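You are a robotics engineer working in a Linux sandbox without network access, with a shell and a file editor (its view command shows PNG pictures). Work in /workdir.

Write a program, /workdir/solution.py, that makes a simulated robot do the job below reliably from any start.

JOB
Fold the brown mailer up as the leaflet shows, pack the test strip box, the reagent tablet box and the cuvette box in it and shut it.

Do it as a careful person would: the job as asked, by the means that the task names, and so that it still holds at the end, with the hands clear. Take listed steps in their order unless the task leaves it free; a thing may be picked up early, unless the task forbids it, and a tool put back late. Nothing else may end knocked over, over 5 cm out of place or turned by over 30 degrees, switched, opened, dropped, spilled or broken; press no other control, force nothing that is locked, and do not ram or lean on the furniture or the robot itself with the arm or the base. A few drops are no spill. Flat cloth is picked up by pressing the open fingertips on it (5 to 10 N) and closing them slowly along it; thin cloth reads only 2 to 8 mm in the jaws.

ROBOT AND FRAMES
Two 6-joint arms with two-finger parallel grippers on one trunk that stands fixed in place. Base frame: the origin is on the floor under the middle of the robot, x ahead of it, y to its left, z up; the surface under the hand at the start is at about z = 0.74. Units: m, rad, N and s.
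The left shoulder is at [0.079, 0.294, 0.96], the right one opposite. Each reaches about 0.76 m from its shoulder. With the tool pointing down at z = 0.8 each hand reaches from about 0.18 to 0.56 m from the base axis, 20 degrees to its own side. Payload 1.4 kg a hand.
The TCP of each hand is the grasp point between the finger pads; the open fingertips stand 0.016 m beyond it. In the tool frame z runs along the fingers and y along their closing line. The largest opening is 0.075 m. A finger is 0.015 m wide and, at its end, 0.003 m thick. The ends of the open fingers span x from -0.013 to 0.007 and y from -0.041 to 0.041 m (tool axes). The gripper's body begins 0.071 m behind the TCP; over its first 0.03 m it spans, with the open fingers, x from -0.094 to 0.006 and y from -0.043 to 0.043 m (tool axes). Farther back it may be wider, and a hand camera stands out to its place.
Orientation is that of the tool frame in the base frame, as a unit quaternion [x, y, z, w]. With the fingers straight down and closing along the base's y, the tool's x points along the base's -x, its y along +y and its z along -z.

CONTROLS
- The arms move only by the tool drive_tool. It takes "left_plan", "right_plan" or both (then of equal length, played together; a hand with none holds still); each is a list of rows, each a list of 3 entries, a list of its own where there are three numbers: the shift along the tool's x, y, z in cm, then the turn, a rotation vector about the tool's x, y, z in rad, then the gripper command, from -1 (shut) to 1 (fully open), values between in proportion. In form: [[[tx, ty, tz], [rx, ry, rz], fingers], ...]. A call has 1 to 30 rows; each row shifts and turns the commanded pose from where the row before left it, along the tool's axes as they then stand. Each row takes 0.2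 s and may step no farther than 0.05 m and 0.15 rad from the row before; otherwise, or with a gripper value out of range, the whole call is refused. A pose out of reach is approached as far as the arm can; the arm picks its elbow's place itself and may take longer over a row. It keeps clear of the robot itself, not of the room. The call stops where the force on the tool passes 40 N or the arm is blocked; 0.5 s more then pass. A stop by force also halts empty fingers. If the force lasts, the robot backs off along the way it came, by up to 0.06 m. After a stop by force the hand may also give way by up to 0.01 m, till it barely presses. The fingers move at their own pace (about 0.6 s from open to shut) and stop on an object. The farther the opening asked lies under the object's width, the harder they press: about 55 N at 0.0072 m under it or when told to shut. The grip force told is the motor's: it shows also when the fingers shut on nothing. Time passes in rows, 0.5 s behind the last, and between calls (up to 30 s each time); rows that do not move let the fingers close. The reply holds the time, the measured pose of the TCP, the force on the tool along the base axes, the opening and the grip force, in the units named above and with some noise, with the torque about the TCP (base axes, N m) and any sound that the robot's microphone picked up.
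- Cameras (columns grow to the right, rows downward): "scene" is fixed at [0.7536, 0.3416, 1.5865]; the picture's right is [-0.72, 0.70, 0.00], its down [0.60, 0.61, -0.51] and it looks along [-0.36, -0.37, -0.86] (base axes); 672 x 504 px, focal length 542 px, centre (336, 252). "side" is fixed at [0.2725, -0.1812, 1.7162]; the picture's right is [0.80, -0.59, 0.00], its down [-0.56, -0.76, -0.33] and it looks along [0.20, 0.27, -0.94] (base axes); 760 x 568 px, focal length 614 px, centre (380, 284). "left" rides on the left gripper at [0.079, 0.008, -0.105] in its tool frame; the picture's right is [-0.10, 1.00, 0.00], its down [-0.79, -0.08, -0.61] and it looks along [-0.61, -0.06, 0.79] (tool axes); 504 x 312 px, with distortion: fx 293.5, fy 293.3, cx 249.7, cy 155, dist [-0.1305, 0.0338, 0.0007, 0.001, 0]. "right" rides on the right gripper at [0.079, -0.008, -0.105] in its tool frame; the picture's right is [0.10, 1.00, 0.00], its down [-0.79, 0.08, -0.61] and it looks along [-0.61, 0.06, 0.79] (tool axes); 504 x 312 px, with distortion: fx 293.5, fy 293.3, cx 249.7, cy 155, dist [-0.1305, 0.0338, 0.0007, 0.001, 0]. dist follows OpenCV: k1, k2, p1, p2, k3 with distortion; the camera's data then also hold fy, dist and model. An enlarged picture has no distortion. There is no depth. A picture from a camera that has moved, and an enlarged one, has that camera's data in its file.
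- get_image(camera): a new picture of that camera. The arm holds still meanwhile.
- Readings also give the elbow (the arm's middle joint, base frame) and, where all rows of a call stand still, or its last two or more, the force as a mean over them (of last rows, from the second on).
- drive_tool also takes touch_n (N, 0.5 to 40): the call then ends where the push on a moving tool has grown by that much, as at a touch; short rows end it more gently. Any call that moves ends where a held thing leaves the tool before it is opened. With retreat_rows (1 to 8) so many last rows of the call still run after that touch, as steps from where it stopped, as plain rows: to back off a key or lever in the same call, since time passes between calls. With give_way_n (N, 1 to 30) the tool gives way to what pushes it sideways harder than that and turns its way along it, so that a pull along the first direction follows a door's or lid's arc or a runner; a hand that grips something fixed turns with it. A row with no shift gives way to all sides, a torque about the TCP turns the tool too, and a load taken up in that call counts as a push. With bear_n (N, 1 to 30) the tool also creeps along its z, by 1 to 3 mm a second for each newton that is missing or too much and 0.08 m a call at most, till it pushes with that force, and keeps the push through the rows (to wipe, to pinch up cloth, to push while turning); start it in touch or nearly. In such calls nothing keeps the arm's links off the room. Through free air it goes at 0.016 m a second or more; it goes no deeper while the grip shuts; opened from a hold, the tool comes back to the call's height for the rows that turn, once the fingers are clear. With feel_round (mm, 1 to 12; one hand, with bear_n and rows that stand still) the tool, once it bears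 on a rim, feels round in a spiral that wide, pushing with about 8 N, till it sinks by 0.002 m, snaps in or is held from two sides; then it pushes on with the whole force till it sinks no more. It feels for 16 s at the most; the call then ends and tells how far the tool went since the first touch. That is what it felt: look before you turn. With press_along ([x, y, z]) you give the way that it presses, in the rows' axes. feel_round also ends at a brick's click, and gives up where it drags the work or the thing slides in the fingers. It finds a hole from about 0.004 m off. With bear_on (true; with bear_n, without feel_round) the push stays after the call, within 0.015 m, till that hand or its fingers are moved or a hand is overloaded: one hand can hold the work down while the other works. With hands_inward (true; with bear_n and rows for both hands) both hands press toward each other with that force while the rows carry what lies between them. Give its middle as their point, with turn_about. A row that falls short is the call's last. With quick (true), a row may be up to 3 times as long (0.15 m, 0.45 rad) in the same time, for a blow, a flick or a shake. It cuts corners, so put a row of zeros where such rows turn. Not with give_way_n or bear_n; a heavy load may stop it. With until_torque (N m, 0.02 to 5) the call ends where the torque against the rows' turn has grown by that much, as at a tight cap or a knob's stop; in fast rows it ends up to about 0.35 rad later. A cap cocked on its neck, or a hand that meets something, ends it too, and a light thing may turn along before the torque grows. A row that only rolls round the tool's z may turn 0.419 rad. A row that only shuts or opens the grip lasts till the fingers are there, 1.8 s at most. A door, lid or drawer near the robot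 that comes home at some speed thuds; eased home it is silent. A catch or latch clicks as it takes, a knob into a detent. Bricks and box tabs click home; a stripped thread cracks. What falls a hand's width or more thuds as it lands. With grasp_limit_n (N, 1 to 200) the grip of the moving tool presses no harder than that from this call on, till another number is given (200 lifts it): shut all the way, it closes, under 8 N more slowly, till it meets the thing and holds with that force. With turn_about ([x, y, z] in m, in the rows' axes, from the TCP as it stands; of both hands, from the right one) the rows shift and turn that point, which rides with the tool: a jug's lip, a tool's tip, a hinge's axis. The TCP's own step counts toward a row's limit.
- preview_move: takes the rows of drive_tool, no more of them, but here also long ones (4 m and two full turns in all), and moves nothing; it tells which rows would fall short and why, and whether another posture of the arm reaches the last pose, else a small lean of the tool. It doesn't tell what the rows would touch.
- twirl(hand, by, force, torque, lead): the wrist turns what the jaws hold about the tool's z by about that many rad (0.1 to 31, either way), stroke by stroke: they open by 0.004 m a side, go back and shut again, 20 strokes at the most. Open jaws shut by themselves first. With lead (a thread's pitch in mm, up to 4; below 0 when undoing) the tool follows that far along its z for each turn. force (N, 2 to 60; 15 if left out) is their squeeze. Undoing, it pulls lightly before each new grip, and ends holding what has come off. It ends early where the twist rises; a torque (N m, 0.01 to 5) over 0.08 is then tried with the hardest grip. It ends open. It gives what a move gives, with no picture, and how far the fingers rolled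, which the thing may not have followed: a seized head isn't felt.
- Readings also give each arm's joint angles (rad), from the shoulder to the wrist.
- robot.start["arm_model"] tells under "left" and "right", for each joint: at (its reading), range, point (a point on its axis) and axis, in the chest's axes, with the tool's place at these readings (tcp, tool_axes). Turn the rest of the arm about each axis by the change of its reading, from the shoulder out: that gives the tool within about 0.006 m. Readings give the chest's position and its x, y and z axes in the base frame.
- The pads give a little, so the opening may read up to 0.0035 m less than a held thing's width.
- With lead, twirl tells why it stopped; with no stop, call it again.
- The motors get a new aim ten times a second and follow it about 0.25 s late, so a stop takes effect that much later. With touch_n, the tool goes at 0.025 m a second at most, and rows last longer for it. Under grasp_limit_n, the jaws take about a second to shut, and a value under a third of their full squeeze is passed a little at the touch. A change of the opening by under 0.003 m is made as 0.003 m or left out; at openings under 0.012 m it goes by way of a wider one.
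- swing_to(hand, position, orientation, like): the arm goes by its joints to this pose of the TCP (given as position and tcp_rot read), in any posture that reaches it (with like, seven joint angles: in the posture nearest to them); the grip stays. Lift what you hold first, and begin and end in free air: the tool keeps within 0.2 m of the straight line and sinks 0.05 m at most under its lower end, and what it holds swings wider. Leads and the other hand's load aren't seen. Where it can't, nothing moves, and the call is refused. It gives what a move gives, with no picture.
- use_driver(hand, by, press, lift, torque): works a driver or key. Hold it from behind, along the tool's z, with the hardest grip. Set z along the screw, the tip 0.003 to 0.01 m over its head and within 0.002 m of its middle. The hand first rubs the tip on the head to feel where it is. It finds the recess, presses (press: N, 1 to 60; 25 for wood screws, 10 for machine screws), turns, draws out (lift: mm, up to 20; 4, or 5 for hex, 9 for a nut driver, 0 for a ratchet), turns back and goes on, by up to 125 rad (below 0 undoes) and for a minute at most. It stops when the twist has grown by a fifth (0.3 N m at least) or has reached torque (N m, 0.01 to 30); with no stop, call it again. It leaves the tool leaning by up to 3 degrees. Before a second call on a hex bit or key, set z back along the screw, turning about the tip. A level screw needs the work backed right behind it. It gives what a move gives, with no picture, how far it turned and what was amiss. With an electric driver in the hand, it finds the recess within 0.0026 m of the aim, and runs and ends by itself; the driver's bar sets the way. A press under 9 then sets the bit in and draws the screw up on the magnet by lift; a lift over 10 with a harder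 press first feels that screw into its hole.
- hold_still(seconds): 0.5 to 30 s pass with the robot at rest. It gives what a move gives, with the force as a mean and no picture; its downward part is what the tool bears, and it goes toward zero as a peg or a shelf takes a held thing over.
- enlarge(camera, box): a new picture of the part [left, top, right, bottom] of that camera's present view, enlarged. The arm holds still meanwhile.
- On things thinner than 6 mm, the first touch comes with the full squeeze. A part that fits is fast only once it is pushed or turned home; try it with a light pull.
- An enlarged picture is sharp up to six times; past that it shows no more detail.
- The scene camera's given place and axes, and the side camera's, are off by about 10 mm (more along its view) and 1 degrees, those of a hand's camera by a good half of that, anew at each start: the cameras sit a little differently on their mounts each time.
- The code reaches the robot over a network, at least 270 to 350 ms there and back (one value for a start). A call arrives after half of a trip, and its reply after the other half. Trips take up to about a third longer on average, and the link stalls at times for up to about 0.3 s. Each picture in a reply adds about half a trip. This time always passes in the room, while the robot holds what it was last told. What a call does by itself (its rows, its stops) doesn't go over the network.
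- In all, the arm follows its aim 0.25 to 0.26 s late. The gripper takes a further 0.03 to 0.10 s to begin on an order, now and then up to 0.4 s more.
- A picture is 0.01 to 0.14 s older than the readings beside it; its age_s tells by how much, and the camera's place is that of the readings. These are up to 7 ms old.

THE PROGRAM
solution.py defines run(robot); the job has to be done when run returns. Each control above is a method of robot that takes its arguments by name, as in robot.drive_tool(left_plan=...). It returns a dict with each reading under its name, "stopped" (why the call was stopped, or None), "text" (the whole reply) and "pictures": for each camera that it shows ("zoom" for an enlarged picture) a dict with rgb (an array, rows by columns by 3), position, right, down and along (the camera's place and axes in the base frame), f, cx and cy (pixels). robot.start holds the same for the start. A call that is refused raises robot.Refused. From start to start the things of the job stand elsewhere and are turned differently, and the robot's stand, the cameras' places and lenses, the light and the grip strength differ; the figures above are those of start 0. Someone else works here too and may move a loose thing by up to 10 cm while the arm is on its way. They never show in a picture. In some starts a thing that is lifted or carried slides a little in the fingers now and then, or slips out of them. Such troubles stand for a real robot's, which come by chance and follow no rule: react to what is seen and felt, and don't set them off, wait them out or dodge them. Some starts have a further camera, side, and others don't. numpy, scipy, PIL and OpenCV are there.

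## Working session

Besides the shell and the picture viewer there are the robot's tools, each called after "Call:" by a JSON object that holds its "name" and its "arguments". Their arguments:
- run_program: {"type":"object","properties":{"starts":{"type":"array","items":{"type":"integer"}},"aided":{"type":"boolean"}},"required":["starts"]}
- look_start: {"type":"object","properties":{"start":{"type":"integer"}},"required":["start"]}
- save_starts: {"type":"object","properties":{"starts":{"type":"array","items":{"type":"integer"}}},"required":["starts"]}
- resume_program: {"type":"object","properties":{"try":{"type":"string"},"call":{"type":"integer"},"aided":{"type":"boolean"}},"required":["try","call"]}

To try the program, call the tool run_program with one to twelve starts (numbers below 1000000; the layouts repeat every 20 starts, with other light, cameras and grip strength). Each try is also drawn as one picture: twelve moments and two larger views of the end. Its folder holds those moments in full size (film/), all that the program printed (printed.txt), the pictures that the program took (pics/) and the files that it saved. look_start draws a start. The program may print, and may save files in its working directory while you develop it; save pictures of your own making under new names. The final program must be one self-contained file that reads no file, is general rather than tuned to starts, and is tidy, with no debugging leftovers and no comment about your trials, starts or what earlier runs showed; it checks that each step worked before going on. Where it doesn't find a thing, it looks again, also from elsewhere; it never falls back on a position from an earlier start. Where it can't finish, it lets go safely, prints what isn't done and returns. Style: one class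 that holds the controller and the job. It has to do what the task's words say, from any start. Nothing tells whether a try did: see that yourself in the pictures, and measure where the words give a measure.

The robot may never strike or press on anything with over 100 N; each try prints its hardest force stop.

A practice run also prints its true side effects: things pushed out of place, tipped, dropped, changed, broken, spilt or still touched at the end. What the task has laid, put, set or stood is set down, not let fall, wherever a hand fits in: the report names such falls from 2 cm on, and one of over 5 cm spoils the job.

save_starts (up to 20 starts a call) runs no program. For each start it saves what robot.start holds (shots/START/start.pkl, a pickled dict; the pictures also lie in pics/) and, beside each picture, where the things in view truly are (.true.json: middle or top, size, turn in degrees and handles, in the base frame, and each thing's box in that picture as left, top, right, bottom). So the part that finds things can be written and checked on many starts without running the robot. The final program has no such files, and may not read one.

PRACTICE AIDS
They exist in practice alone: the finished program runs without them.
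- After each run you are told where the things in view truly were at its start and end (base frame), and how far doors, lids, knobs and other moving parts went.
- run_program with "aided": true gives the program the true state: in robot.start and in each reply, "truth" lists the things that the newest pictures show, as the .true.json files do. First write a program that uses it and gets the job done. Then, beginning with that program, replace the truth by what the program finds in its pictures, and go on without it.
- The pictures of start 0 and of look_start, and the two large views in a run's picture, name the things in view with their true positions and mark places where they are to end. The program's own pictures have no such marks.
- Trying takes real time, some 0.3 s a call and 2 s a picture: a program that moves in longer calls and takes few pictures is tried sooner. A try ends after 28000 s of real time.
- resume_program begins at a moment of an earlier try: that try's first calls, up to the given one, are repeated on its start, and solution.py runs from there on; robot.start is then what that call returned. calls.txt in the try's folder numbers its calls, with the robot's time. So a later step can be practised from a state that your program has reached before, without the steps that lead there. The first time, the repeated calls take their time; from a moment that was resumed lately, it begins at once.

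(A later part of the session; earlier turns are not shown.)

```bash
cd /workdir; cat dev.py; cat build.sh log.sh show.sh
```

```text
# ======== development only
import pickle, time, os
np.set_printoptions(precision=1,suppress=True,linewidth=200)
LOG=open('log.txt','w');T0=time.time()
def print(*a): LOG.write(' '.join(map(str,a))+'\n'); LOG.flush()
NM={'front wall':'front','back wall':'back','lid':'lid','tuck flap':'flap'}
for _h in HANDS: NM.update({f'{_h} front ear':f'{_h} front ear',f'{_h} back ear':f'{_h} back ear',f'{_h} outer wall':f'{_h} outer',f'{_h} wall top':f'{_h} top',f'{_h} inner wall':f'{_h} inner',f'{_h} lid wing':f'{_h} wing'})
def short(n): return ''.join(w[0] for w in n.split()) if ' ' in n else n
class Spy:
    def __init__(s,robot,n=0): s.r=robot; s.start=robot.start; s.Refused=robot.Refused; s.n=n; s.truth=robot.start.get('truth',[])
    def __getattr__(s,k):
        def f(**kw):
            s.n+=1; r=getattr(s.r,k)(**kw)
            if r.get('truth'): s.truth=r['truth']
            return r
        return f
class Dev(MailerPacker):
    def __init__(s,robot,ck=None):
        if ck:
            d=pickle.load(open('/workdir/runs/'+ck,'rb')); s.__dict__.update(d); s.robot=Spy(robot,d['calls']); s.reading={**s.reading,**robot.start}
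        else: super().__init__(Spy(robot))
        s.last=''
    def resync(s,calls):
        s.robot.n=calls; s.aim={h:s.read_pose(h) for h in HANDS}; s.opening={h:s.gap(h) for h in HANDS}; s.sync()
    def save(s,name):
        d={k:v for k,v in s.__dict__.items() if k!='robot'}; d['calls']=s.robot.n; d['reading']={k:v for k,v in s.reading.items() if k!='pictures'}
        pickle.dump(d,open(name+'.pkl','wb')); print('== checkpoint',name,'call',s.robot.n,'t',s.reading['time'],'real %.0f'%(time.time()-T0))
    def tplace(s):
        for t in s.robot.truth:
            if t['name']=='brown mailer': return np.array([t['centre'][0]*1000,t['centre'][1]*1000,(t['yaw']+90+180)%360-180])
    def tfolds(s): return {NM[t['name'][13:]]:t['now'] for t in s.robot.truth if 'now' in t}
    def sync(s):
        s.place=s.tplace()+s.bias; s.folds.update(s.tfolds())
    def state(s):
        o=''
        for t in s.robot.truth:
            if t['name']=='brown mailer' and s.place is not None:
                d=s.tplace()+getattr(s,'bias',0)-s.place; o+=f"M{(about(Z,-s.place[2])@[d[0],d[1],0])[:2].round()} {d[2]:.0f}deg"+(f" tilt{t['tilt']} z{t['centre'][2]*1000-741.5:.0f}" if t['tilt'] else '')+' '
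        return o+' '.join(f'{short(k)}={v:.1f}' for k,v in sorted(s.tfolds().items()) if abs(v)>.7)
    def move(s,left=None,right=None,tag='',**kw):
        ok=super().move(left,right,**kw)
        if tag or not ok or 'sound' in s.reading['text']: s.log(tag,{h:(w[-1] if isinstance(w,list) else w) for h,w in zip(HANDS,(left,right)) if w is not None},kw.get('place'))
        return ok
    def command_for(s,hand,tip,tool,push,joints,place):
        r=super().command_for(hand,tip,tool,push,joints,place); q=r[1]; rg=s.arms[hand]['range']; m=np.degrees(np.minimum(q-rg[:,0],rg[:,1]-q))
        if m.min()<5 or q[2]<.45: print('   LIMIT',hand,tip,np.degrees(q).round())
        return r
    def log(s,tag='',hands={},place=None):
        o=f"{tag} #{s.robot.n}"
        for h in hands:
            p=s.pose(h,place)[0]; o+=f" | {h[0]} {p}"+(f" e{p-hands[h][0]}" if isinstance(hands,dict) else '')+f" F{s.force(h).round()} g{s.gap(h):.1f}"
        ex=[l for l in s.reading['text'].split('\n') if not (l.startswith(('left_','right_','time','chest','stops so')) or 'joints allow' in l)]
        st=s.state(); print(o,*[e[:130] for e in ex],'\n      '+st if st!=s.last else ''); s.last=st
    def zoom(s,cam='scene',P=(0,0,30),size=300):
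        c=s.cams[cam]; rot,o=frame_of(s.place); p=o+rot@P; q=project(c,p)[0]; w=size*c['f']/((p-c['eye'])@c['rot'][2])/2; hh,ww=c['shape']
        s.robot.enlarge(camera=cam,box=[int(max(0,q[0]-w*4/3)),int(max(0,q[1]-w)),int(min(ww,q[0]+w*4/3)),int(min(hh,q[1]+w))])
        st=s.state()
        if st!=s.last: print('      '+st)
        s.last=st
    def boot(s):
        s.cams={}
        for n in ('scene','side'):
            v=s.view_of(n,s.robot.start['pictures'][n]); v['shape']=v['rgb'].shape[:2]; s.cams[n]={k:v[k] for k in v if k not in('rgb','brown','hidden')}
        s.place=s.tplace(); p=s.place.copy(); print('calib',s.calibrate()); s.bias=s.place-p; print('bias',s.bias)
        for h in HANDS: e=s.errors[h]; print(h,np.degrees(e[:9]),e[9:12],np.degrees(e[12:15]),e[15:])
def pad(p,R,w,d,push=None):
    y=R[:,1]*np.sign(R[:,1]@np.array(d,float)); return (np.array(p,float)-y*w/2,R,w,push)
def ab(pA,R,w,d,P,grip=None,M=(0,0,0)):
    "finger toward d has its pad tip at pA and presses down with P"
    y=R[:,1]*np.sign(R[:,1]@np.array(d,float)); F=np.array([0,0,-P])
    return (np.array(pA,float)-y*w/2,R,w if grip is None else grip,np.r_[F,np.cross(y*w/2,F)+M])
def arc(a,r,v,off=1.5):
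    return np.array([-54,v,.3])+about(V,a)@[-r,0,-off]
def holdway(p,R,P=20,w=0,side=(0,0,0)):
    p=np.array([*p[:2],2.])
    return [(p-R[:,2]*50,R,w),(p+6*Z,R,w),(p+Z,R,w),(p,R,w,-P*Z/2),(p,R,w,-P*Z+side)]
def unhold(p,R,w=0):
    p=np.array([*p[:2],2.]); return [(p+2*Z,R,w),(p+10*Z,R,w),(p-R[:,2]*50,R,w)]
def prise(c,h,panel,edge,outward,heading,top,N=26,width=56):
    edge=np.array(edge,float); kw=dict(panel=panel,outward=outward,heading=heading); o=outward[:2]*2; mv=lambda w,**k:c.move(**{h:w},**k)
    s=c.lever_stations(edge=edge+o,width=width+7,angles=[0],press=0,grip=width+7,**kw)[0]
    mv([(s[0]+[0,0,40],)+s[1:],(s[0]+[0,0,8],)+s[1:]],grasp_limit_n=200)
    mv([(s[0]+[0,0,1.5],)+s[1:]]+c.lever_stations(edge=edge+o,width=width+7,angles=[0],press=32,grip=width+7,share=.2,**kw),step=5,tag='press')
    mv(c.lever_stations(edge=edge,width=width+1,angles=[0]*6,press=32,share=.1,**kw),grasp_limit_n=N,tag='squeeze')
    mv(c.lever_stations(edge=edge,width=width,angles=np.linspace(5,top,7),press=32,**kw),spin=4,tag='rolled')
    c.robot.hold_still(seconds=2)
    mv(c.lever_stations(edge=edge,width=width,angles=[top*.36],press=15,**kw),spin=5)
    s=c.lever_stations(edge=edge+o,width=width+7,angles=[top*.36],press=0,grip=width+7,**kw)[0]
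    mv([s]*2+[(s[0]-40*s[1][:,2],)+s[1:]],grasp_limit_n=200,tag='off')
def shove(c,goal,u=53):
    ways={}
    for h,k in SIDE.items():
        at=lambda pl,uu,z: about(Z,pl[2])@[uu,k*65,z]+[pl[0],pl[1],0]
        R=attitude(-k*90,-10,k*35)
        ways[h]=[(at(c.place,25,70),R,0),(at(c.place,25,11),R,0),(at(c.place,u-4,11),R,0)]+[(at(c.place+(goal-c.place)*f,u,11),R,0) for f in (.2,.4,.6,.8,1,1)]+[(at(goal,u-15,15),R,0),(at(goal,u-25,70),R,0)]
    c.move(**ways,place=np.zeros(3),step=25); c.sync(); print('shoved',c.place,c.state())
def stage2(c):
    HR=attitude(0,0,-30); HP=(0,-150)
    def stick(a,r,lu,lv,over=0,f=0,v=-20,off=0):
        R=attitude(-90,lu,lv)
        rot=about(-V,a); return (np.array([54,v,1.5])+rot@[r,0,-1.5]+over*R[:,2]+(4+off)*R[:,1]*np.sign(R[0,1]),R,0,f*rot[:,2])
    a0=c.folds['back']
    c.move(([0,60,120],attitude(-90,-10,30),0),([-80,-120,130],attitude(45,0,-25),0))
    c.move(([120,20,220],attitude(-90,-35,40),0),([-20,-190,100],HR,0))
    c.move(stick(a0,220,-35,40,-20,off=12),([0,-170,80],HR,0),tag='over')
    c.move([stick(a0,220,-35,40,25,off=12)],holdway(HP,HR),tag='hold')
    c.move([stick(a,220,-32,37,25,1) for a in (a0+3,70,85)],step=20,tag='85')
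    c.move([stick(a,r,lu,lv,ov,300/r) for a,r,lu,lv,ov in ((100,220,-15,25,25),(112,195,0,20,0),(125,140,0,20,0),(135,85,0,20,0))],step=15,tag='135')
    for a in (143,147): c.move([stick(a,70,0,20,0,9)],step=5,tag=str(a))
    c.robot.hold_still(seconds=6); c.zoom('side',(0,0,50),400)
    c.move([stick(*s) for s in ((135,85,0,20),(125,140,0,20),(110,195,0,20),(95,220,-20,30,20),(80,220,-30,35,15),(80,220,-30,35,-25))],step=25,tag='off')
    c.move([([60,170,260],attitude(-45,-10,30),0)],unhold(HP,HR),tag='unhold')
def ear(c,h,which,top=140):
    k=SIDE[h]; name=f'{h} {which} ear'; s=1 if which=='back' else -1
    def st(a,f=0,off=0,z=15,r=38):
        rot,sh=panel_frames({**c.folds,name:a})[name]
        hd,lu,lv=[np.interp(a,[0,45,90,135],y) for y in (([55,65,85,87],[0,0,-8,-25],[32,30,28,26]) if s>0 else ([70,70,70,70],[0,0,0,10],[28,28,28,28]))]
        return (rot@[s*(52.5+z),k*(95+r),-4-off]+sh,attitude(k*hd,lu,k*lv),0,f*rot[:,2])
    mv=lambda w,**kw:c.move(**{h:w},**kw)
    a0=min(c.folds[name],0); p=st(a0,off=10); out=st(a0,off=10,r=75,z=25)
    mv([(out[0]+[0,k*30,50],)+out[1:],out,p,st(a0,1)],step=30,tag='behind '+short(name))
    mv([st(a,2.5) for a in np.arange(a0+10,90,15)],step=12,tag='90')
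    mv([st(a,2.5) for a in np.linspace(95,top,4)],step=12,tag='top')
    c.robot.hold_still(seconds=5); c.zoom('side',(0,k*60,30),250)
    e=st(65,off=3)
    mv([st(a) for a in (120,100,80)]+[e,(e[0]+[0,k*50,50],)+e[1:]],step=15,tag='off')
OTHER={'left':'right','right':'left'}
def backed(s,d): return (s[0]-d*s[1][:,2],)+tuple(s[1:3])
def grip(c,h):
    mv=lambda w,**kw:c.move(**{h:w},**kw)
    mv([c.vise(h,70,36),c.vise(h,35,36),c.vise(h,0,36)],grasp_limit_n=200)
    mv([c.vise(h)]*4,tag='vise')
    mv([c.vise(h,wall=88,press=p) for p in (5,14)],tag='pressed')
def ungrip(c,h):
    c.move(**{h:[c.vise(h,wall=88)]+[c.vise(h,0,30,wall=86)]*2+[c.vise(h,80,30,wall=86)]},tag='ungrip')
def ear(c,h,end,top=142):
    k=SIDE[h]; name=f'{h} {end} ear'; mv=lambda w,**kw:c.move(**{h:w},**kw); a0=c.folds[name]
    p=c.ear_stations(h,end,[a0],off=28 if end=='back' else 24)[0]
    mv([backed(p,90),backed(p,40),p],tag='behind '+short(name))
    mv(c.ear_stations(h,end,np.linspace(a0,top,12),push=2.8),step=12,tag='top')
    c.robot.hold_still(seconds=5); c.zoom('side',(0,k*60,30),250)
    e=c.ear_stations(h,end,[120,100,80,62])
    mv(e+[backed(e[-1],90)],step=20,tag='off')
def side(c,h):
    k=SIDE[h]; o=OTHER[h]; mv=lambda w,**kw:c.move(**{h:w},**kw); S=c.roll_stations(h)
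    s=S[0]; out=(s[0]+[0,k*45,2],)+s[1:]
    c.move(**{h:[(out[0]+[0,0,90],)+out[1:],out],o:[c.vise(o,wall=88),c.vise(o,wall=90,tilt=40)]},tag='tilt')
    c.zoom('scene',(0,k*150,30),300)
    mv([s],tag='under')
    c.move(**{o:[c.vise(o,wall=88),c.vise(o,wall=88,press=15)]},step=5,tag='down')
    mv(S[1:6],step=15,tag='up')
    for i in range(6,len(S)):
        mv([S[i]],step=10,tag=f'roll{i}')
        if i in (8,12): c.zoom('side',(0,k*80,30),220)
    c.save('straddle')
    e=S[-1]; 
    for w in (34,22,14,8,0):
        mv([([-8,k*(100-max(w,10)/2),22],e[1],w)]*3,tag=f'pinch{w}')
    c.zoom('side',(0,k*80,30),220)
    mv([([-8,k*95,22],e[1],30)]*3+[backed(([-8,k*95,22],e[1],30),80)],tag='off')
    c.zoom('side',(0,k*80,30),220)
def nudge(c,h):
    k=SIDE[h]; R=attitude(0,0,k*58); mv=lambda w,**kw:c.move(**{h:w},**kw)
    mv([([60,k*200,90],R,0),([92,k*150,50],R,0),([92,k*80,38],R,0)],tag='behind')
    mv([([66,k*80,40],R,0,-2*U),([60,k*80,40],R,0,-5*U),([60,k*80,40],R,0,-5*U)],step=10,tag='nudge')
    mv([([80,k*80,40],R,0),([80,k*170,60],R,0)],tag='off')
def side(c,h):
    k=SIDE[h]; o=OTHER[h]; mv=lambda w,**kw:c.move(**{h:w},**kw); S=c.roll_stations(h)
    s=S[0]; out=(s[0]+[0,k*45,2],)+s[1:]
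    c.move(**{h:[(out[0]+[0,0,60],)+out[1:],out],o:[c.vise(o,wall=90),c.vise(o,wall=92,tilt=40)]},tag='tilt')
    mv([s])
    c.move(**{o:[c.vise(o,wall=90),c.vise(o,wall=91,press=15)]},step=5,tag='down')
    mv(S[1:6],step=15,tag='up')
    for i in (6,8,10):
        mv(S[i:i+2],step=10,tag=f'roll{i+1}')
    mv(S[12:],step=10,tag='roll')
    c.save('straddle')
    R=S[-1][1]
    mv([([-8,k*88,22],R,0)]*2+[([-8,k*93,22],R,0)]*4,tag='pinch')
    mv([([-8,k*93,18],R,0,-15*Z)]*3,tag='hard down')
    mv([([-8,k*93,20],R,0)]+[([-8,k*93,20],R,24)]*3,tag='open')
    mv([backed(([-8,k*93,22],R,30),110)],tag='off')
    c.zoom('scene',(0,k*80,30),220)
#!/bin/bash
cd /workdir; cat p1_geom.py p2_vision.py p3_ctrl.py p4_job.py dev.py ${1:-exp.py} > solution.py; python3 -m py_compile solution.py
#!/bin/bash
d=${1:-$(ls -d runs/* | sort -V | tail -1)}; echo $d; cat $d/log.txt; cat $d/printed.txt
#!/bin/bash
# show.sh [cols] [width] [run]: montage of the pictures the last run took
d=${3:-$(ls -d runs/* | sort -V | tail -1)}
python3 montage.py v/s.png ${1:-3} ${2:-560} $(ls $d/pics/*.png | grep -v '/000_')
echo $d
```

```bash
cd /workdir; cat geo.py; cat exp.py; ls runs; cat runs/048_start16/log.txt
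```

```text
"offline geometry: IK, hand clouds, panels. M frame mm."
import numpy as np, pickle, cv2
from scipy.spatial.transform import Rotation as Rot
from scipy.spatial import cKDTree, ConvexHull
from PIL import Image
np.set_printoptions(precision=1,suppress=True,linewidth=200)
DOWN=np.diag([-1.,1,-1])
def rz(a): return Rot.from_euler('z',a,degrees=True).as_matrix()
def ry(a): return Rot.from_euler('y',a,degrees=True).as_matrix()
def rx(a): return Rot.from_euler('x',a,degrees=True).as_matrix()
def ori(head,lu=0,lv=0): return ry(lu)@rx(-lv)@rz(head)@DOWN
def cs(a): return np.cos(np.radians(a)),np.sin(np.radians(a))
AM=pickle.load(open('/workdir/shots/0/start.pkl','rb'))['arm_model']; CH=np.array([0,0,.96])
JI=[0,1,3,4,5,6]
def fk(h,q):
    m=AM[h]; R=np.eye(3); t=np.zeros(3); pts=[]; axs=[]
    for k,j in enumerate(JI):
        p=np.array(m['point'][j]); a=np.array(m['axis'][j]); a/=np.linalg.norm(a)
        pts.append(R@p+t+CH); axs.append(R@a)
        Q=Rot.from_rotvec(a*(q[k]-m['at'][j])).as_matrix(); t=t+R@(p-Q@p); R=R@Q
    return R@m['tcp']+t+CH,R@np.array(m['tool_axes']).T,np.array(pts),np.array(axs)
def ik(h,p,R,q=None):
    m=AM[h]; q=np.array([m['at'][j] for j in JI]) if q is None else q.copy()
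    for i in range(60):
        P,Q,pts,axs=fk(h,q); e=np.r_[p-P,.2*Rot.from_matrix(R@Q.T).as_rotvec()]
        if np.linalg.norm(e)<1e-5: break
        J=np.r_[np.cross(axs,P-pts).T,.2*axs.T]; d=np.linalg.solve(J.T@J+1e-5*np.eye(6),J.T@e); q+=d*min(1,.4/np.abs(d).max())
    rg=np.array([m['range'][j] for j in JI]); mar=np.minimum(q-rg[:,0],rg[:,1]-q); mar[2]=min(mar[2],2.72-q[2] if False else mar[2])
    return q,np.linalg.norm(e),np.degrees(mar),pts
def hull(P,d=3.):
    P=np.array(P,float); out=[]
    for s in ConvexHull(P).simplices:
        a,b,c=P[s]; n=int(max(np.linalg.norm(b-a),np.linalg.norm(c-a),np.linalg.norm(c-b))/d)+1
        i,j=np.meshgrid(range(n+1),range(n+1)); m=i+j<=n
        out.append(a+np.outer(i[m]/n,b-a)+np.outer(j[m]/n,c-a))
    o=np.concatenate(out); _,k=np.unique(np.round(o/(d*.7)),axis=0,return_index=True); return np.r_[o[k],P]
def box(x,y,z,d=5.): return hull([(a,b,c) for a in x for b in y for c in z],d)
SL=[(16,-6,3),(-9,-31,5.5),(-27,-53,12),(-42,-94,19),(-55,-94,22)]
FING=np.concatenate([hull([(x,y,z) for z,x0,t in SL[i:i+2] for x in (6,x0) for y in (0,t)],2.5) for i in range(4)]+[box((-94,6),(0,22),(-55,-71))])
def cyl(c,r,z): return hull([(c+r*np.cos(a),r*np.sin(a),k) for a in np.arange(0,6.28,.5) for k in z],6.)
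BODY=np.concatenate([box((-94,6),(-43,43),(-71,-88)),box((-94,-70),(-14,14),(-88,-108)),cyl(-44,29,(-88,-150)),box((-15,80),(-8,8),(-112,-126)),box((68,100),(-20,20),(-100,-133))])
def ball(c,r,n=300):
    v=np.random.RandomState(0).randn(n,3); return c+r*v/np.linalg.norm(v,axis=1)[:,None]
def hand(tip,R,w):
    "cloud in M frame; tip = middle between the fingertips"
    L=np.r_[FING+[0,w/2,0],FING*[1,-1,1]-[0,w/2,0],BODY]
    return (L-[0,0,16])@R.T+tip
def tube(a,b,r):
    d=(b-a)/np.linalg.norm(b-a); e=np.cross(d,[.3,.5,.8]); e/=np.linalg.norm(e); f=np.cross(d,e); t=np.arange(0,6.28,.26)[:,None]; ring=np.cos(t)*e+np.sin(t)*f
    return np.concatenate([a+(b-a)*k+r*ring for k in np.linspace(0,1,int(np.linalg.norm(b-a)/8)+2)]+[p+q*r*ring for p in (a,b) for q in (.3,.65)])
def armcloud(h,tip,R,xc,yc=0,th=0):
    M=rz(th); o=np.array([xc,yc,.74]); q,e,mar,pts=ik(h,o+M@(np.array(tip)-16*R[:,2])/1000,M@R); ax=fk(h,q)[3]@M
    P=(pts-o)@M*1000; j=np.array(tip)+R@[-44,0,-183]; a5=ax[4]*np.sign(ax[4]@(P[4]-j))
    c=[ball(j,36),tube(j+35*a5,j+97*a5,31),tube(P[3]-30*ax[3],P[3]+30*ax[3],30),ball(P[3],38)]
    c+=[ball(P[3]+(P[2]-P[3])*t,36,150) for t in (.15,.3,.45,.6,.8,1)]
    return np.concatenate(c),q,e,mar
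# panels: name:(parent, pivot, axis, outline)
def mir(P): return [(u,-v) for u,v in P]
def sym(P): return P+mir(P)[::-1]
PAN={'base':(None,None,None,sym([(-54,98),(54,98)])),
'F':('base',(-54,0),(0,1),sym([(-54,95),(-114.5,95)])),'B':('base',(54,0),(0,-1),sym([(54,95),(115,95)])),
'lid':('B',(115,0),(0,-1),sym([(115,87),(220,87)])),'flap':('lid',(220,0),(0,-1),sym([(220,82),(252,82),(263,79),(271,71),(274,60)]))}
for s,k in (('l',1),('r',-1)):
    f=(lambda P:P) if k>0 else mir
    PAN[s+'fe']=('F',(0,95*k),(k,0),f([(-57,95),(-57,140),(-61,144),(-98,144),(-113,120),(-113,95)]))
    PAN[s+'be']=('B',(0,95*k),(k,0),f([(57,95),(57,140),(61,144),(98,144),(113,120),(113,95)]))
    PAN[s+'o']=('base',(0,98.3*k),(k,0),f([(-55,98.3),(-55,159.4),(55,159.4),(55,98.3)]))
    PAN[s+'t']=(s+'o',(0,159.4*k),(k,0),f([(-51.5,159.4),(-51.5,166),(51.5,166),(51.5,159.4)]))
    PAN[s+'i']=(s+'t',(0,166*k),(k,0),f([(-51.5,166),(-48,224.5),(48,224.5),(51.5,166)]))
    PAN[s+'w']=('lid',(0,87*k),(k,0),f([(117,87),(120,102),(128,114),(142,127),(162,138.5),(195,138.5),(212,87)]))
def frames(A):
    F={}
    def g(n):
        if n not in F:
            par,pv,ax,_=PAN[n]
            if par is None: F[n]=(np.eye(3),np.zeros(3))
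            else:
                R,t=g(par); Q=Rot.from_rotvec(np.radians(A.get(n,0))*np.array([*ax,0.])).as_matrix(); p=np.array([*pv,1.5])
                F[n]=(R@Q,t+R@(p-Q@p))
        return F[n]
    for n in PAN: g(n)
    return F
PC={n:hull([(u,v,z) for u,v in PAN[n][3] for z in (0,3)],3.) for n in PAN}
PE={n:ConvexHull([(u,v,z) for u,v in PAN[n][3] for z in (0,3)]).equations for n in PAN}
def check(tag,A,xc=.36,left=None,right=None,lim=12,draw=None):
    F=frames(A); o=f'{tag:10s}'; cl={}
    for h,t in (('left',left),('right',right)):
        if t is None: continue
        H=hand(np.array(t[0],float),t[1],t[2]); a,q,e,mar=armcloud(h,t[0],t[1],xc); C=np.r_[H,a]; cl[h]=C
        o+=f' | {h[0]}'+(' UNREACH %.0f'%(e*1000) if e>1e-3 else '')+''.join(f' J{i+1}m={m:.0f}' for i,m in enumerate(mar) if m<12)+(f' elbow{np.degrees(q[2]):.0f}' if q[2]<.6 else '')
        near=np.linalg.norm(C-t[0],axis=1)>t[2]/2+25
        if C[near,2].min()<lim: o+=f' table={C[near,2].min():.0f}'
        b=C[(C[:,2]>60)&(C[:,2]<170)]
        if len(b) and b[:,0].min()+xc*1000<165: o+=f' benchx={b[:,0].min()+xc*1000:.0f}'
        for n in PAN:
            R,tt=F[n]; L=(C-tt)@R; d=(L@PE[n][:,:3].T+PE[n][:,3]).max(1); k=d.argmin()
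            if d[k]<lim:
                dd=cKDTree(PC[n]).query(L[d<lim])[0].min() if d[k]>1 else d[k]
                if dd<lim: o+=f' {n}={dd:.0f}'+('' if k<2*len(FING) else 'B' if k<len(H) else 'A')
    if len(cl)==2: o+=f' | hh={cKDTree(cl["left"]).query(cl["right"],distance_upper_bound=60)[0].min():.0f}'
    print(o)
    if draw is not None:
        pts=[(PC[n]@F[n][0].T+F[n][1],np.array([200,160,100])*(.7+.3*(i%3)/2)) for i,n in enumerate(PAN)]+[(c,np.array([90,90,230]) if h=='left' else np.array([90,200,90])) for h,c in cl.items()]
        P=np.concatenate([p for p,_ in pts]); K=np.concatenate([np.tile(c,(len(p),1)) for p,c in pts]); ims=[]
        for V,cy in ((np.array([[0,-1,0],[0,0,-1],[1,0,0]]),280),(np.array([[1,0,0],[0,0,-1],[0,1,0]]),280),(np.array([[0,-1,0],[-1,0,0],[0,0,-1]]),170)):
            Q=P@V.T; i=np.argsort(-Q[:,2]); im=np.full((300,440,3),255,np.uint8); sh=np.clip(1-Q[i,2]/500,.5,1.2)[:,None]
            for dx in (0,1,2):
                for dy in (0,1,2):
                    x=(Q[i,0]+220+dx).astype(int); y=(Q[i,1]+cy+dy).astype(int); m=(x>=0)&(x<440)&(y>=0)&(y<300); im[y[m],x[m]]=np.clip(K[i][m]*sh[m],0,255)
            ims.append(im)
        draw.append(Image.fromarray(np.concatenate(ims,1)))
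def fin(p,R,w,d):
    "mid tip pose such that the finger lying toward direction d has its pad tip at p"
    y=R[:,1]*np.sign(R[:,1]@np.array(d,float)); return (np.array(p,float)-y*w/2,R,w)
PT={n:cKDTree(PC[n]) for n in PAN}
def clear(A,xc,h,t,touch=(),other=None,near=None):
    "least clearance (mm) and its name; panels in touch ignore the finger ends"
    F=frames(A); H=hand(np.array(t[0],float),t[1],t[2]); a,q,e,mar=armcloud(h,t[0],t[1],xc); C=np.r_[H[::2],a]
    if e>1e-3: return [(-50,'reach')]
    out=[(mar.min()*1.5,'J%d'%(mar.argmin()+1)),((q[2]-.35)*80,'elbow')]
    far=np.linalg.norm(C-t[0],axis=1)>(near or t[2]/2+30)
    out.append((C[far,2].min(),'table'))
    b=C[(C[:,2]>60)&(C[:,2]<170)]
    if len(b): out.append((b[:,0].min()+xc*1000-155,'bench'))
    for n in PAN:
        R,tt=F[n]; L=((C[far] if n in touch else C)-tt)@R; d=(L@PE[n][:,:3].T+PE[n][:,3]).max(1)
        if d.min()<40: out.append((min(40,PT[n].query(L[d<40])[0].min()) if d.min()>1 else -1-(d<1).sum()**.5,n))
    if other is not None: out.append((min(60,other.query(C,distance_upper_bound=60)[0].min()),'hh'))
    return sorted(out)
def cloud(h,t,xc): return cKDTree(np.r_[hand(np.array(t[0],float),t[1],t[2]),armcloud(h,t[0],t[1],xc)[0]])
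def best(f,x0,sig,n=150,seed=0):
    rs=np.random.RandomState(seed); x=np.array(x0,float); sc=lambda r:min(r[0][0],35)+.1*min(r[min(1,len(r)-1)][0],35); r=f(*x)
    for i in range(n):
        y=x+rs.randn(len(x))*sig*(1-.8*i/n); s=f(*y)
        if sc(s)>sc(r): x,r=y,s
    return x.round(),' '.join(f'{n}={d:.0f}' for d,n in r[:4])
def run(robot):
    c=Dev(robot,'043_start16/straddle.pkl'); c.sync(); h='left'; k=1; mv=lambda w,**kw:c.move(**{h:w},**kw)
    R=attitude(0,-28,0)
    mv([([-8,k*86,22],R,32)]*2,tag='low')
    for N in (18,22,26):
        mv([([-8,k*93,23],R,0)]*6,grasp_limit_n=N,tag=f'pinch{N}')
        if c.gap(h)<11: break
    for z,P in ((22,10),(20,16),(17,20),(14,22),(11,22),(8,22)):
        mv([([-8,k*94,z],R,0,-P*Z)]*2,tag=f'slide{z}')
    mv([([-8,k*94,c.pose(h)[0][2]+2],R,0)]*2,tag='easy')
    mv([([-8,k*94,14],R,20)]*2,tag='open')
    if c.tfolds()['left outer']<89.5: return
    mv([backed(([-8,k*95,10],R,22),72)],tag='up')
    mv([([-5,k*94.5,74],R,0)]*3+[([-5,k*94.5,68],R,0)],tag='over',grasp_limit_n=200)
    for P in (6,12,18,24,30):
        mv([([-5,k*94.5,66],R,0,-P*Z)]*2,tag=f'press{P}')
    mv([([-5,k*94.5,68],R,0),([-25,k*94.5,110],R,0)],tag='off')
    c.save('sideL')
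    c.zoom('scene',(0,k*80,30),220)
002_start0
003_start0
004_start0
005_start0
006_start0
007_start0
008_start0
009_start0
010_start0
011_start2
012_start16
013_start16
014_start16
015_start16
016_start16
017_start16
018_start11
018_start16
018_start3
019_start16
020_start16
021_start16
022_start16
023_start16
024_start16
025_start16
026_start16
027_start16
028_start16
029_start16
030_start16
031_start16
032_start16
033_start16
034_start16
035_start16
036_start16
037_start16
038_start16
039_start16
040_start16
041_start16
042_start16
043_start16
044_start16
045_start16
046_start16
047_start16
048_start16
low #125 | l [-13.1  83.9  21.4] e[-5.1 -2.1 -0.6] F[-3.  0.  0.] g32.4 
      M[ 1. -1.] 0deg back=83.4 front=90.3 lbe=89.4 lfe=89.5 li=67.1 lo=89.6 lt=85.5 lw=8.3 rfe=-32.0 ro=0.8 rt=1.0
pinch18 #126 | l [-11.4  89.4  24.2] e[-3.4 -3.6  1.2] F[-3.  3.  2.] g18.3 
      M[ 1. -1.] 0deg back=83.7 front=90.0 lbe=89.5 lfe=89.5 li=86.0 lo=90.0 lt=80.6 lw=8.3 rfe=-32.0 ro=0.8 rt=1.0
pinch22 #127 | l [-11.1  93.8  24.2] e[-3.1  0.8  1.2] F[-4.  3.  2.] g9.0 
      M[ 1. -1.] 0deg back=83.7 front=89.9 lbe=89.6 lfe=89.6 li=110.7 lo=90.1 lt=69.3 lw=8.3 rfe=-32.0 ro=0.8 rt=1.0
slide22 #128 | l [-11.7  94.7  23.2] e[-3.7  0.7  1.2] F[-0. -1. 12.] g9.0 
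      M[ 1. -1.] 0deg back=83.7 front=89.9 lbe=89.5 lfe=89.5 li=110.5 lo=90.0 lt=69.6 lw=8.3 rfe=-32.0 ro=0.8 rt=1.0
slide20 #129 | l [-13.1  94.5  21.4] e[-5.1  0.5  1.4] F[-2.  0. 19.] g9.0 
      M[ 1. -1.] 0deg back=83.7 front=89.9 lbe=89.5 lfe=89.5 li=106.1 lo=89.9 lt=74.1 lw=8.3 rfe=-32.0 ro=0.8 rt=1.0
slide17 #130 | l [-13.8  95.6  18.2] e[-5.8  1.6  1.2] F[-2.  2. 24.] g9.3 heard: click, click 
      M[ 1. -1.] 0deg back=85.9 front=89.9 lbe=89.5 lfe=89.6 li=100.2 lo=90.0 lt=80.2 lw=8.3 rfe=-32.0 ro=0.8 rt=1.0
slide14 #131 | l [-14.9  96.5  13.9] e[-6.9  2.5 -0.1] F[-2.  1. 24.] g9.3 
      M[ 1. -1.] 0deg back=87.3 front=89.9 lbe=89.7 lfe=89.7 li=100.1 lo=90.2 lt=80.3 lw=8.3 rfe=-32.0 ro=0.8 rt=1.0
slide11 #132 | l [-15.1  96.9  11.2] e[-7.1  2.9  0.2] F[-2.  1. 23.] g9.3 
slide8 #133 | l [-14.6  96.8   8.5] e[-6.6  2.8  0.5] F[-1.  1. 23.] g9.0 
easy #134 | l [-9.5 94.2 12.7] e[-1.5  0.2  2.2] F[ 0.  0. -1.] g9.0 
      M[ 1. -1.] 0deg back=87.4 front=89.9 lbe=89.6 lfe=89.6 li=100.1 lo=90.1 lt=80.3 lw=8.3 rfe=-32.0 ro=0.8 rt=1.0
open #135 | l [-9.7 93.8 15.1] e[-1.7 -0.2  1.1] F[ 1. -1. -2.] g19.8 
      M[ 1. -1.] 0deg back=87.7 front=89.9 lbe=89.5 lfe=89.5 li=99.5 lo=89.6 lt=79.7 lw=8.3 rfe=-32.0 ro=0.8 rt=1.0
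up #136 | l [-43.7  92.8  74.8] e[-1.9 -2.2  1.2] F[ 3. -3. -1.] g22.8 
      M[ 1. -1.] 0deg front=89.9 lbe=89.5 lfe=89.5 li=99.5 lo=89.6 lt=79.7 lw=8.3 rbe=-12.8 rfe=-32.0 ro=0.8 rt=1.0
over #137 | l [-7.1 93.8 71.1] e[-2.1 -0.7  3.1] F[-2.  1.  1.] g0.0 
      M[ 1. -1.] 0deg front=89.9 lbe=89.5 lfe=89.5 li=99.5 lo=89.6 lt=79.7 lw=8.3 rfe=-32.0 ro=0.8 rt=1.0
press6 #138 | l [-11.   96.1  65.2] e[-6.   1.6 -0.8] F[-0. -0.  3.] g0.0 
      M[ 1. -1.] 0deg front=89.9 lbe=89.5 lfe=89.5 li=99.5 lo=89.6 lt=79.7 lw=8.3 rbe=-12.8 rfe=-32.0 ro=0.8 rt=1.0
press12 #139 | l [-11.8  96.5  64.4] e[-6.8  2.  -1.6] F[ 0. -0.  8.] g0.0 
press18 #140 | l [-12.7  96.7  63.2] e[-7.7  2.2 -2.8] F[-1.  1. 13.] g0.0 
press24 #141 | l [-14.1  97.5  62.3] e[-9.1  3.  -3.7] F[ 1. -1. 18.] g0.0 
press30 #142 | l [-16.8  98.8  60.1] e[-11.8   4.3  -5.9] F[ 1. -0. 23.] g0.0 
      M[ 1. -1.] 0deg front=89.9 lbe=89.5 lfe=89.5 li=99.5 lo=89.7 lt=79.7 lw=8.3 rbe=-12.8 rfe=-32.0 ro=0.8 rt=1.0
off #143 | l [-26.4  94.  111.5] e[-1.4 -0.5  1.5] F[-0. -0. -1.] g0.0 
      M[ 1. -1.] 0deg front=89.9 lbe=89.5 lfe=89.5 li=99.5 lo=89.6 lt=79.8 lw=8.3 rbe=-12.8 rfe=-32.0 ro=0.8 rt=1.0
== checkpoint sideL call 143 t 291.4 real 87
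```

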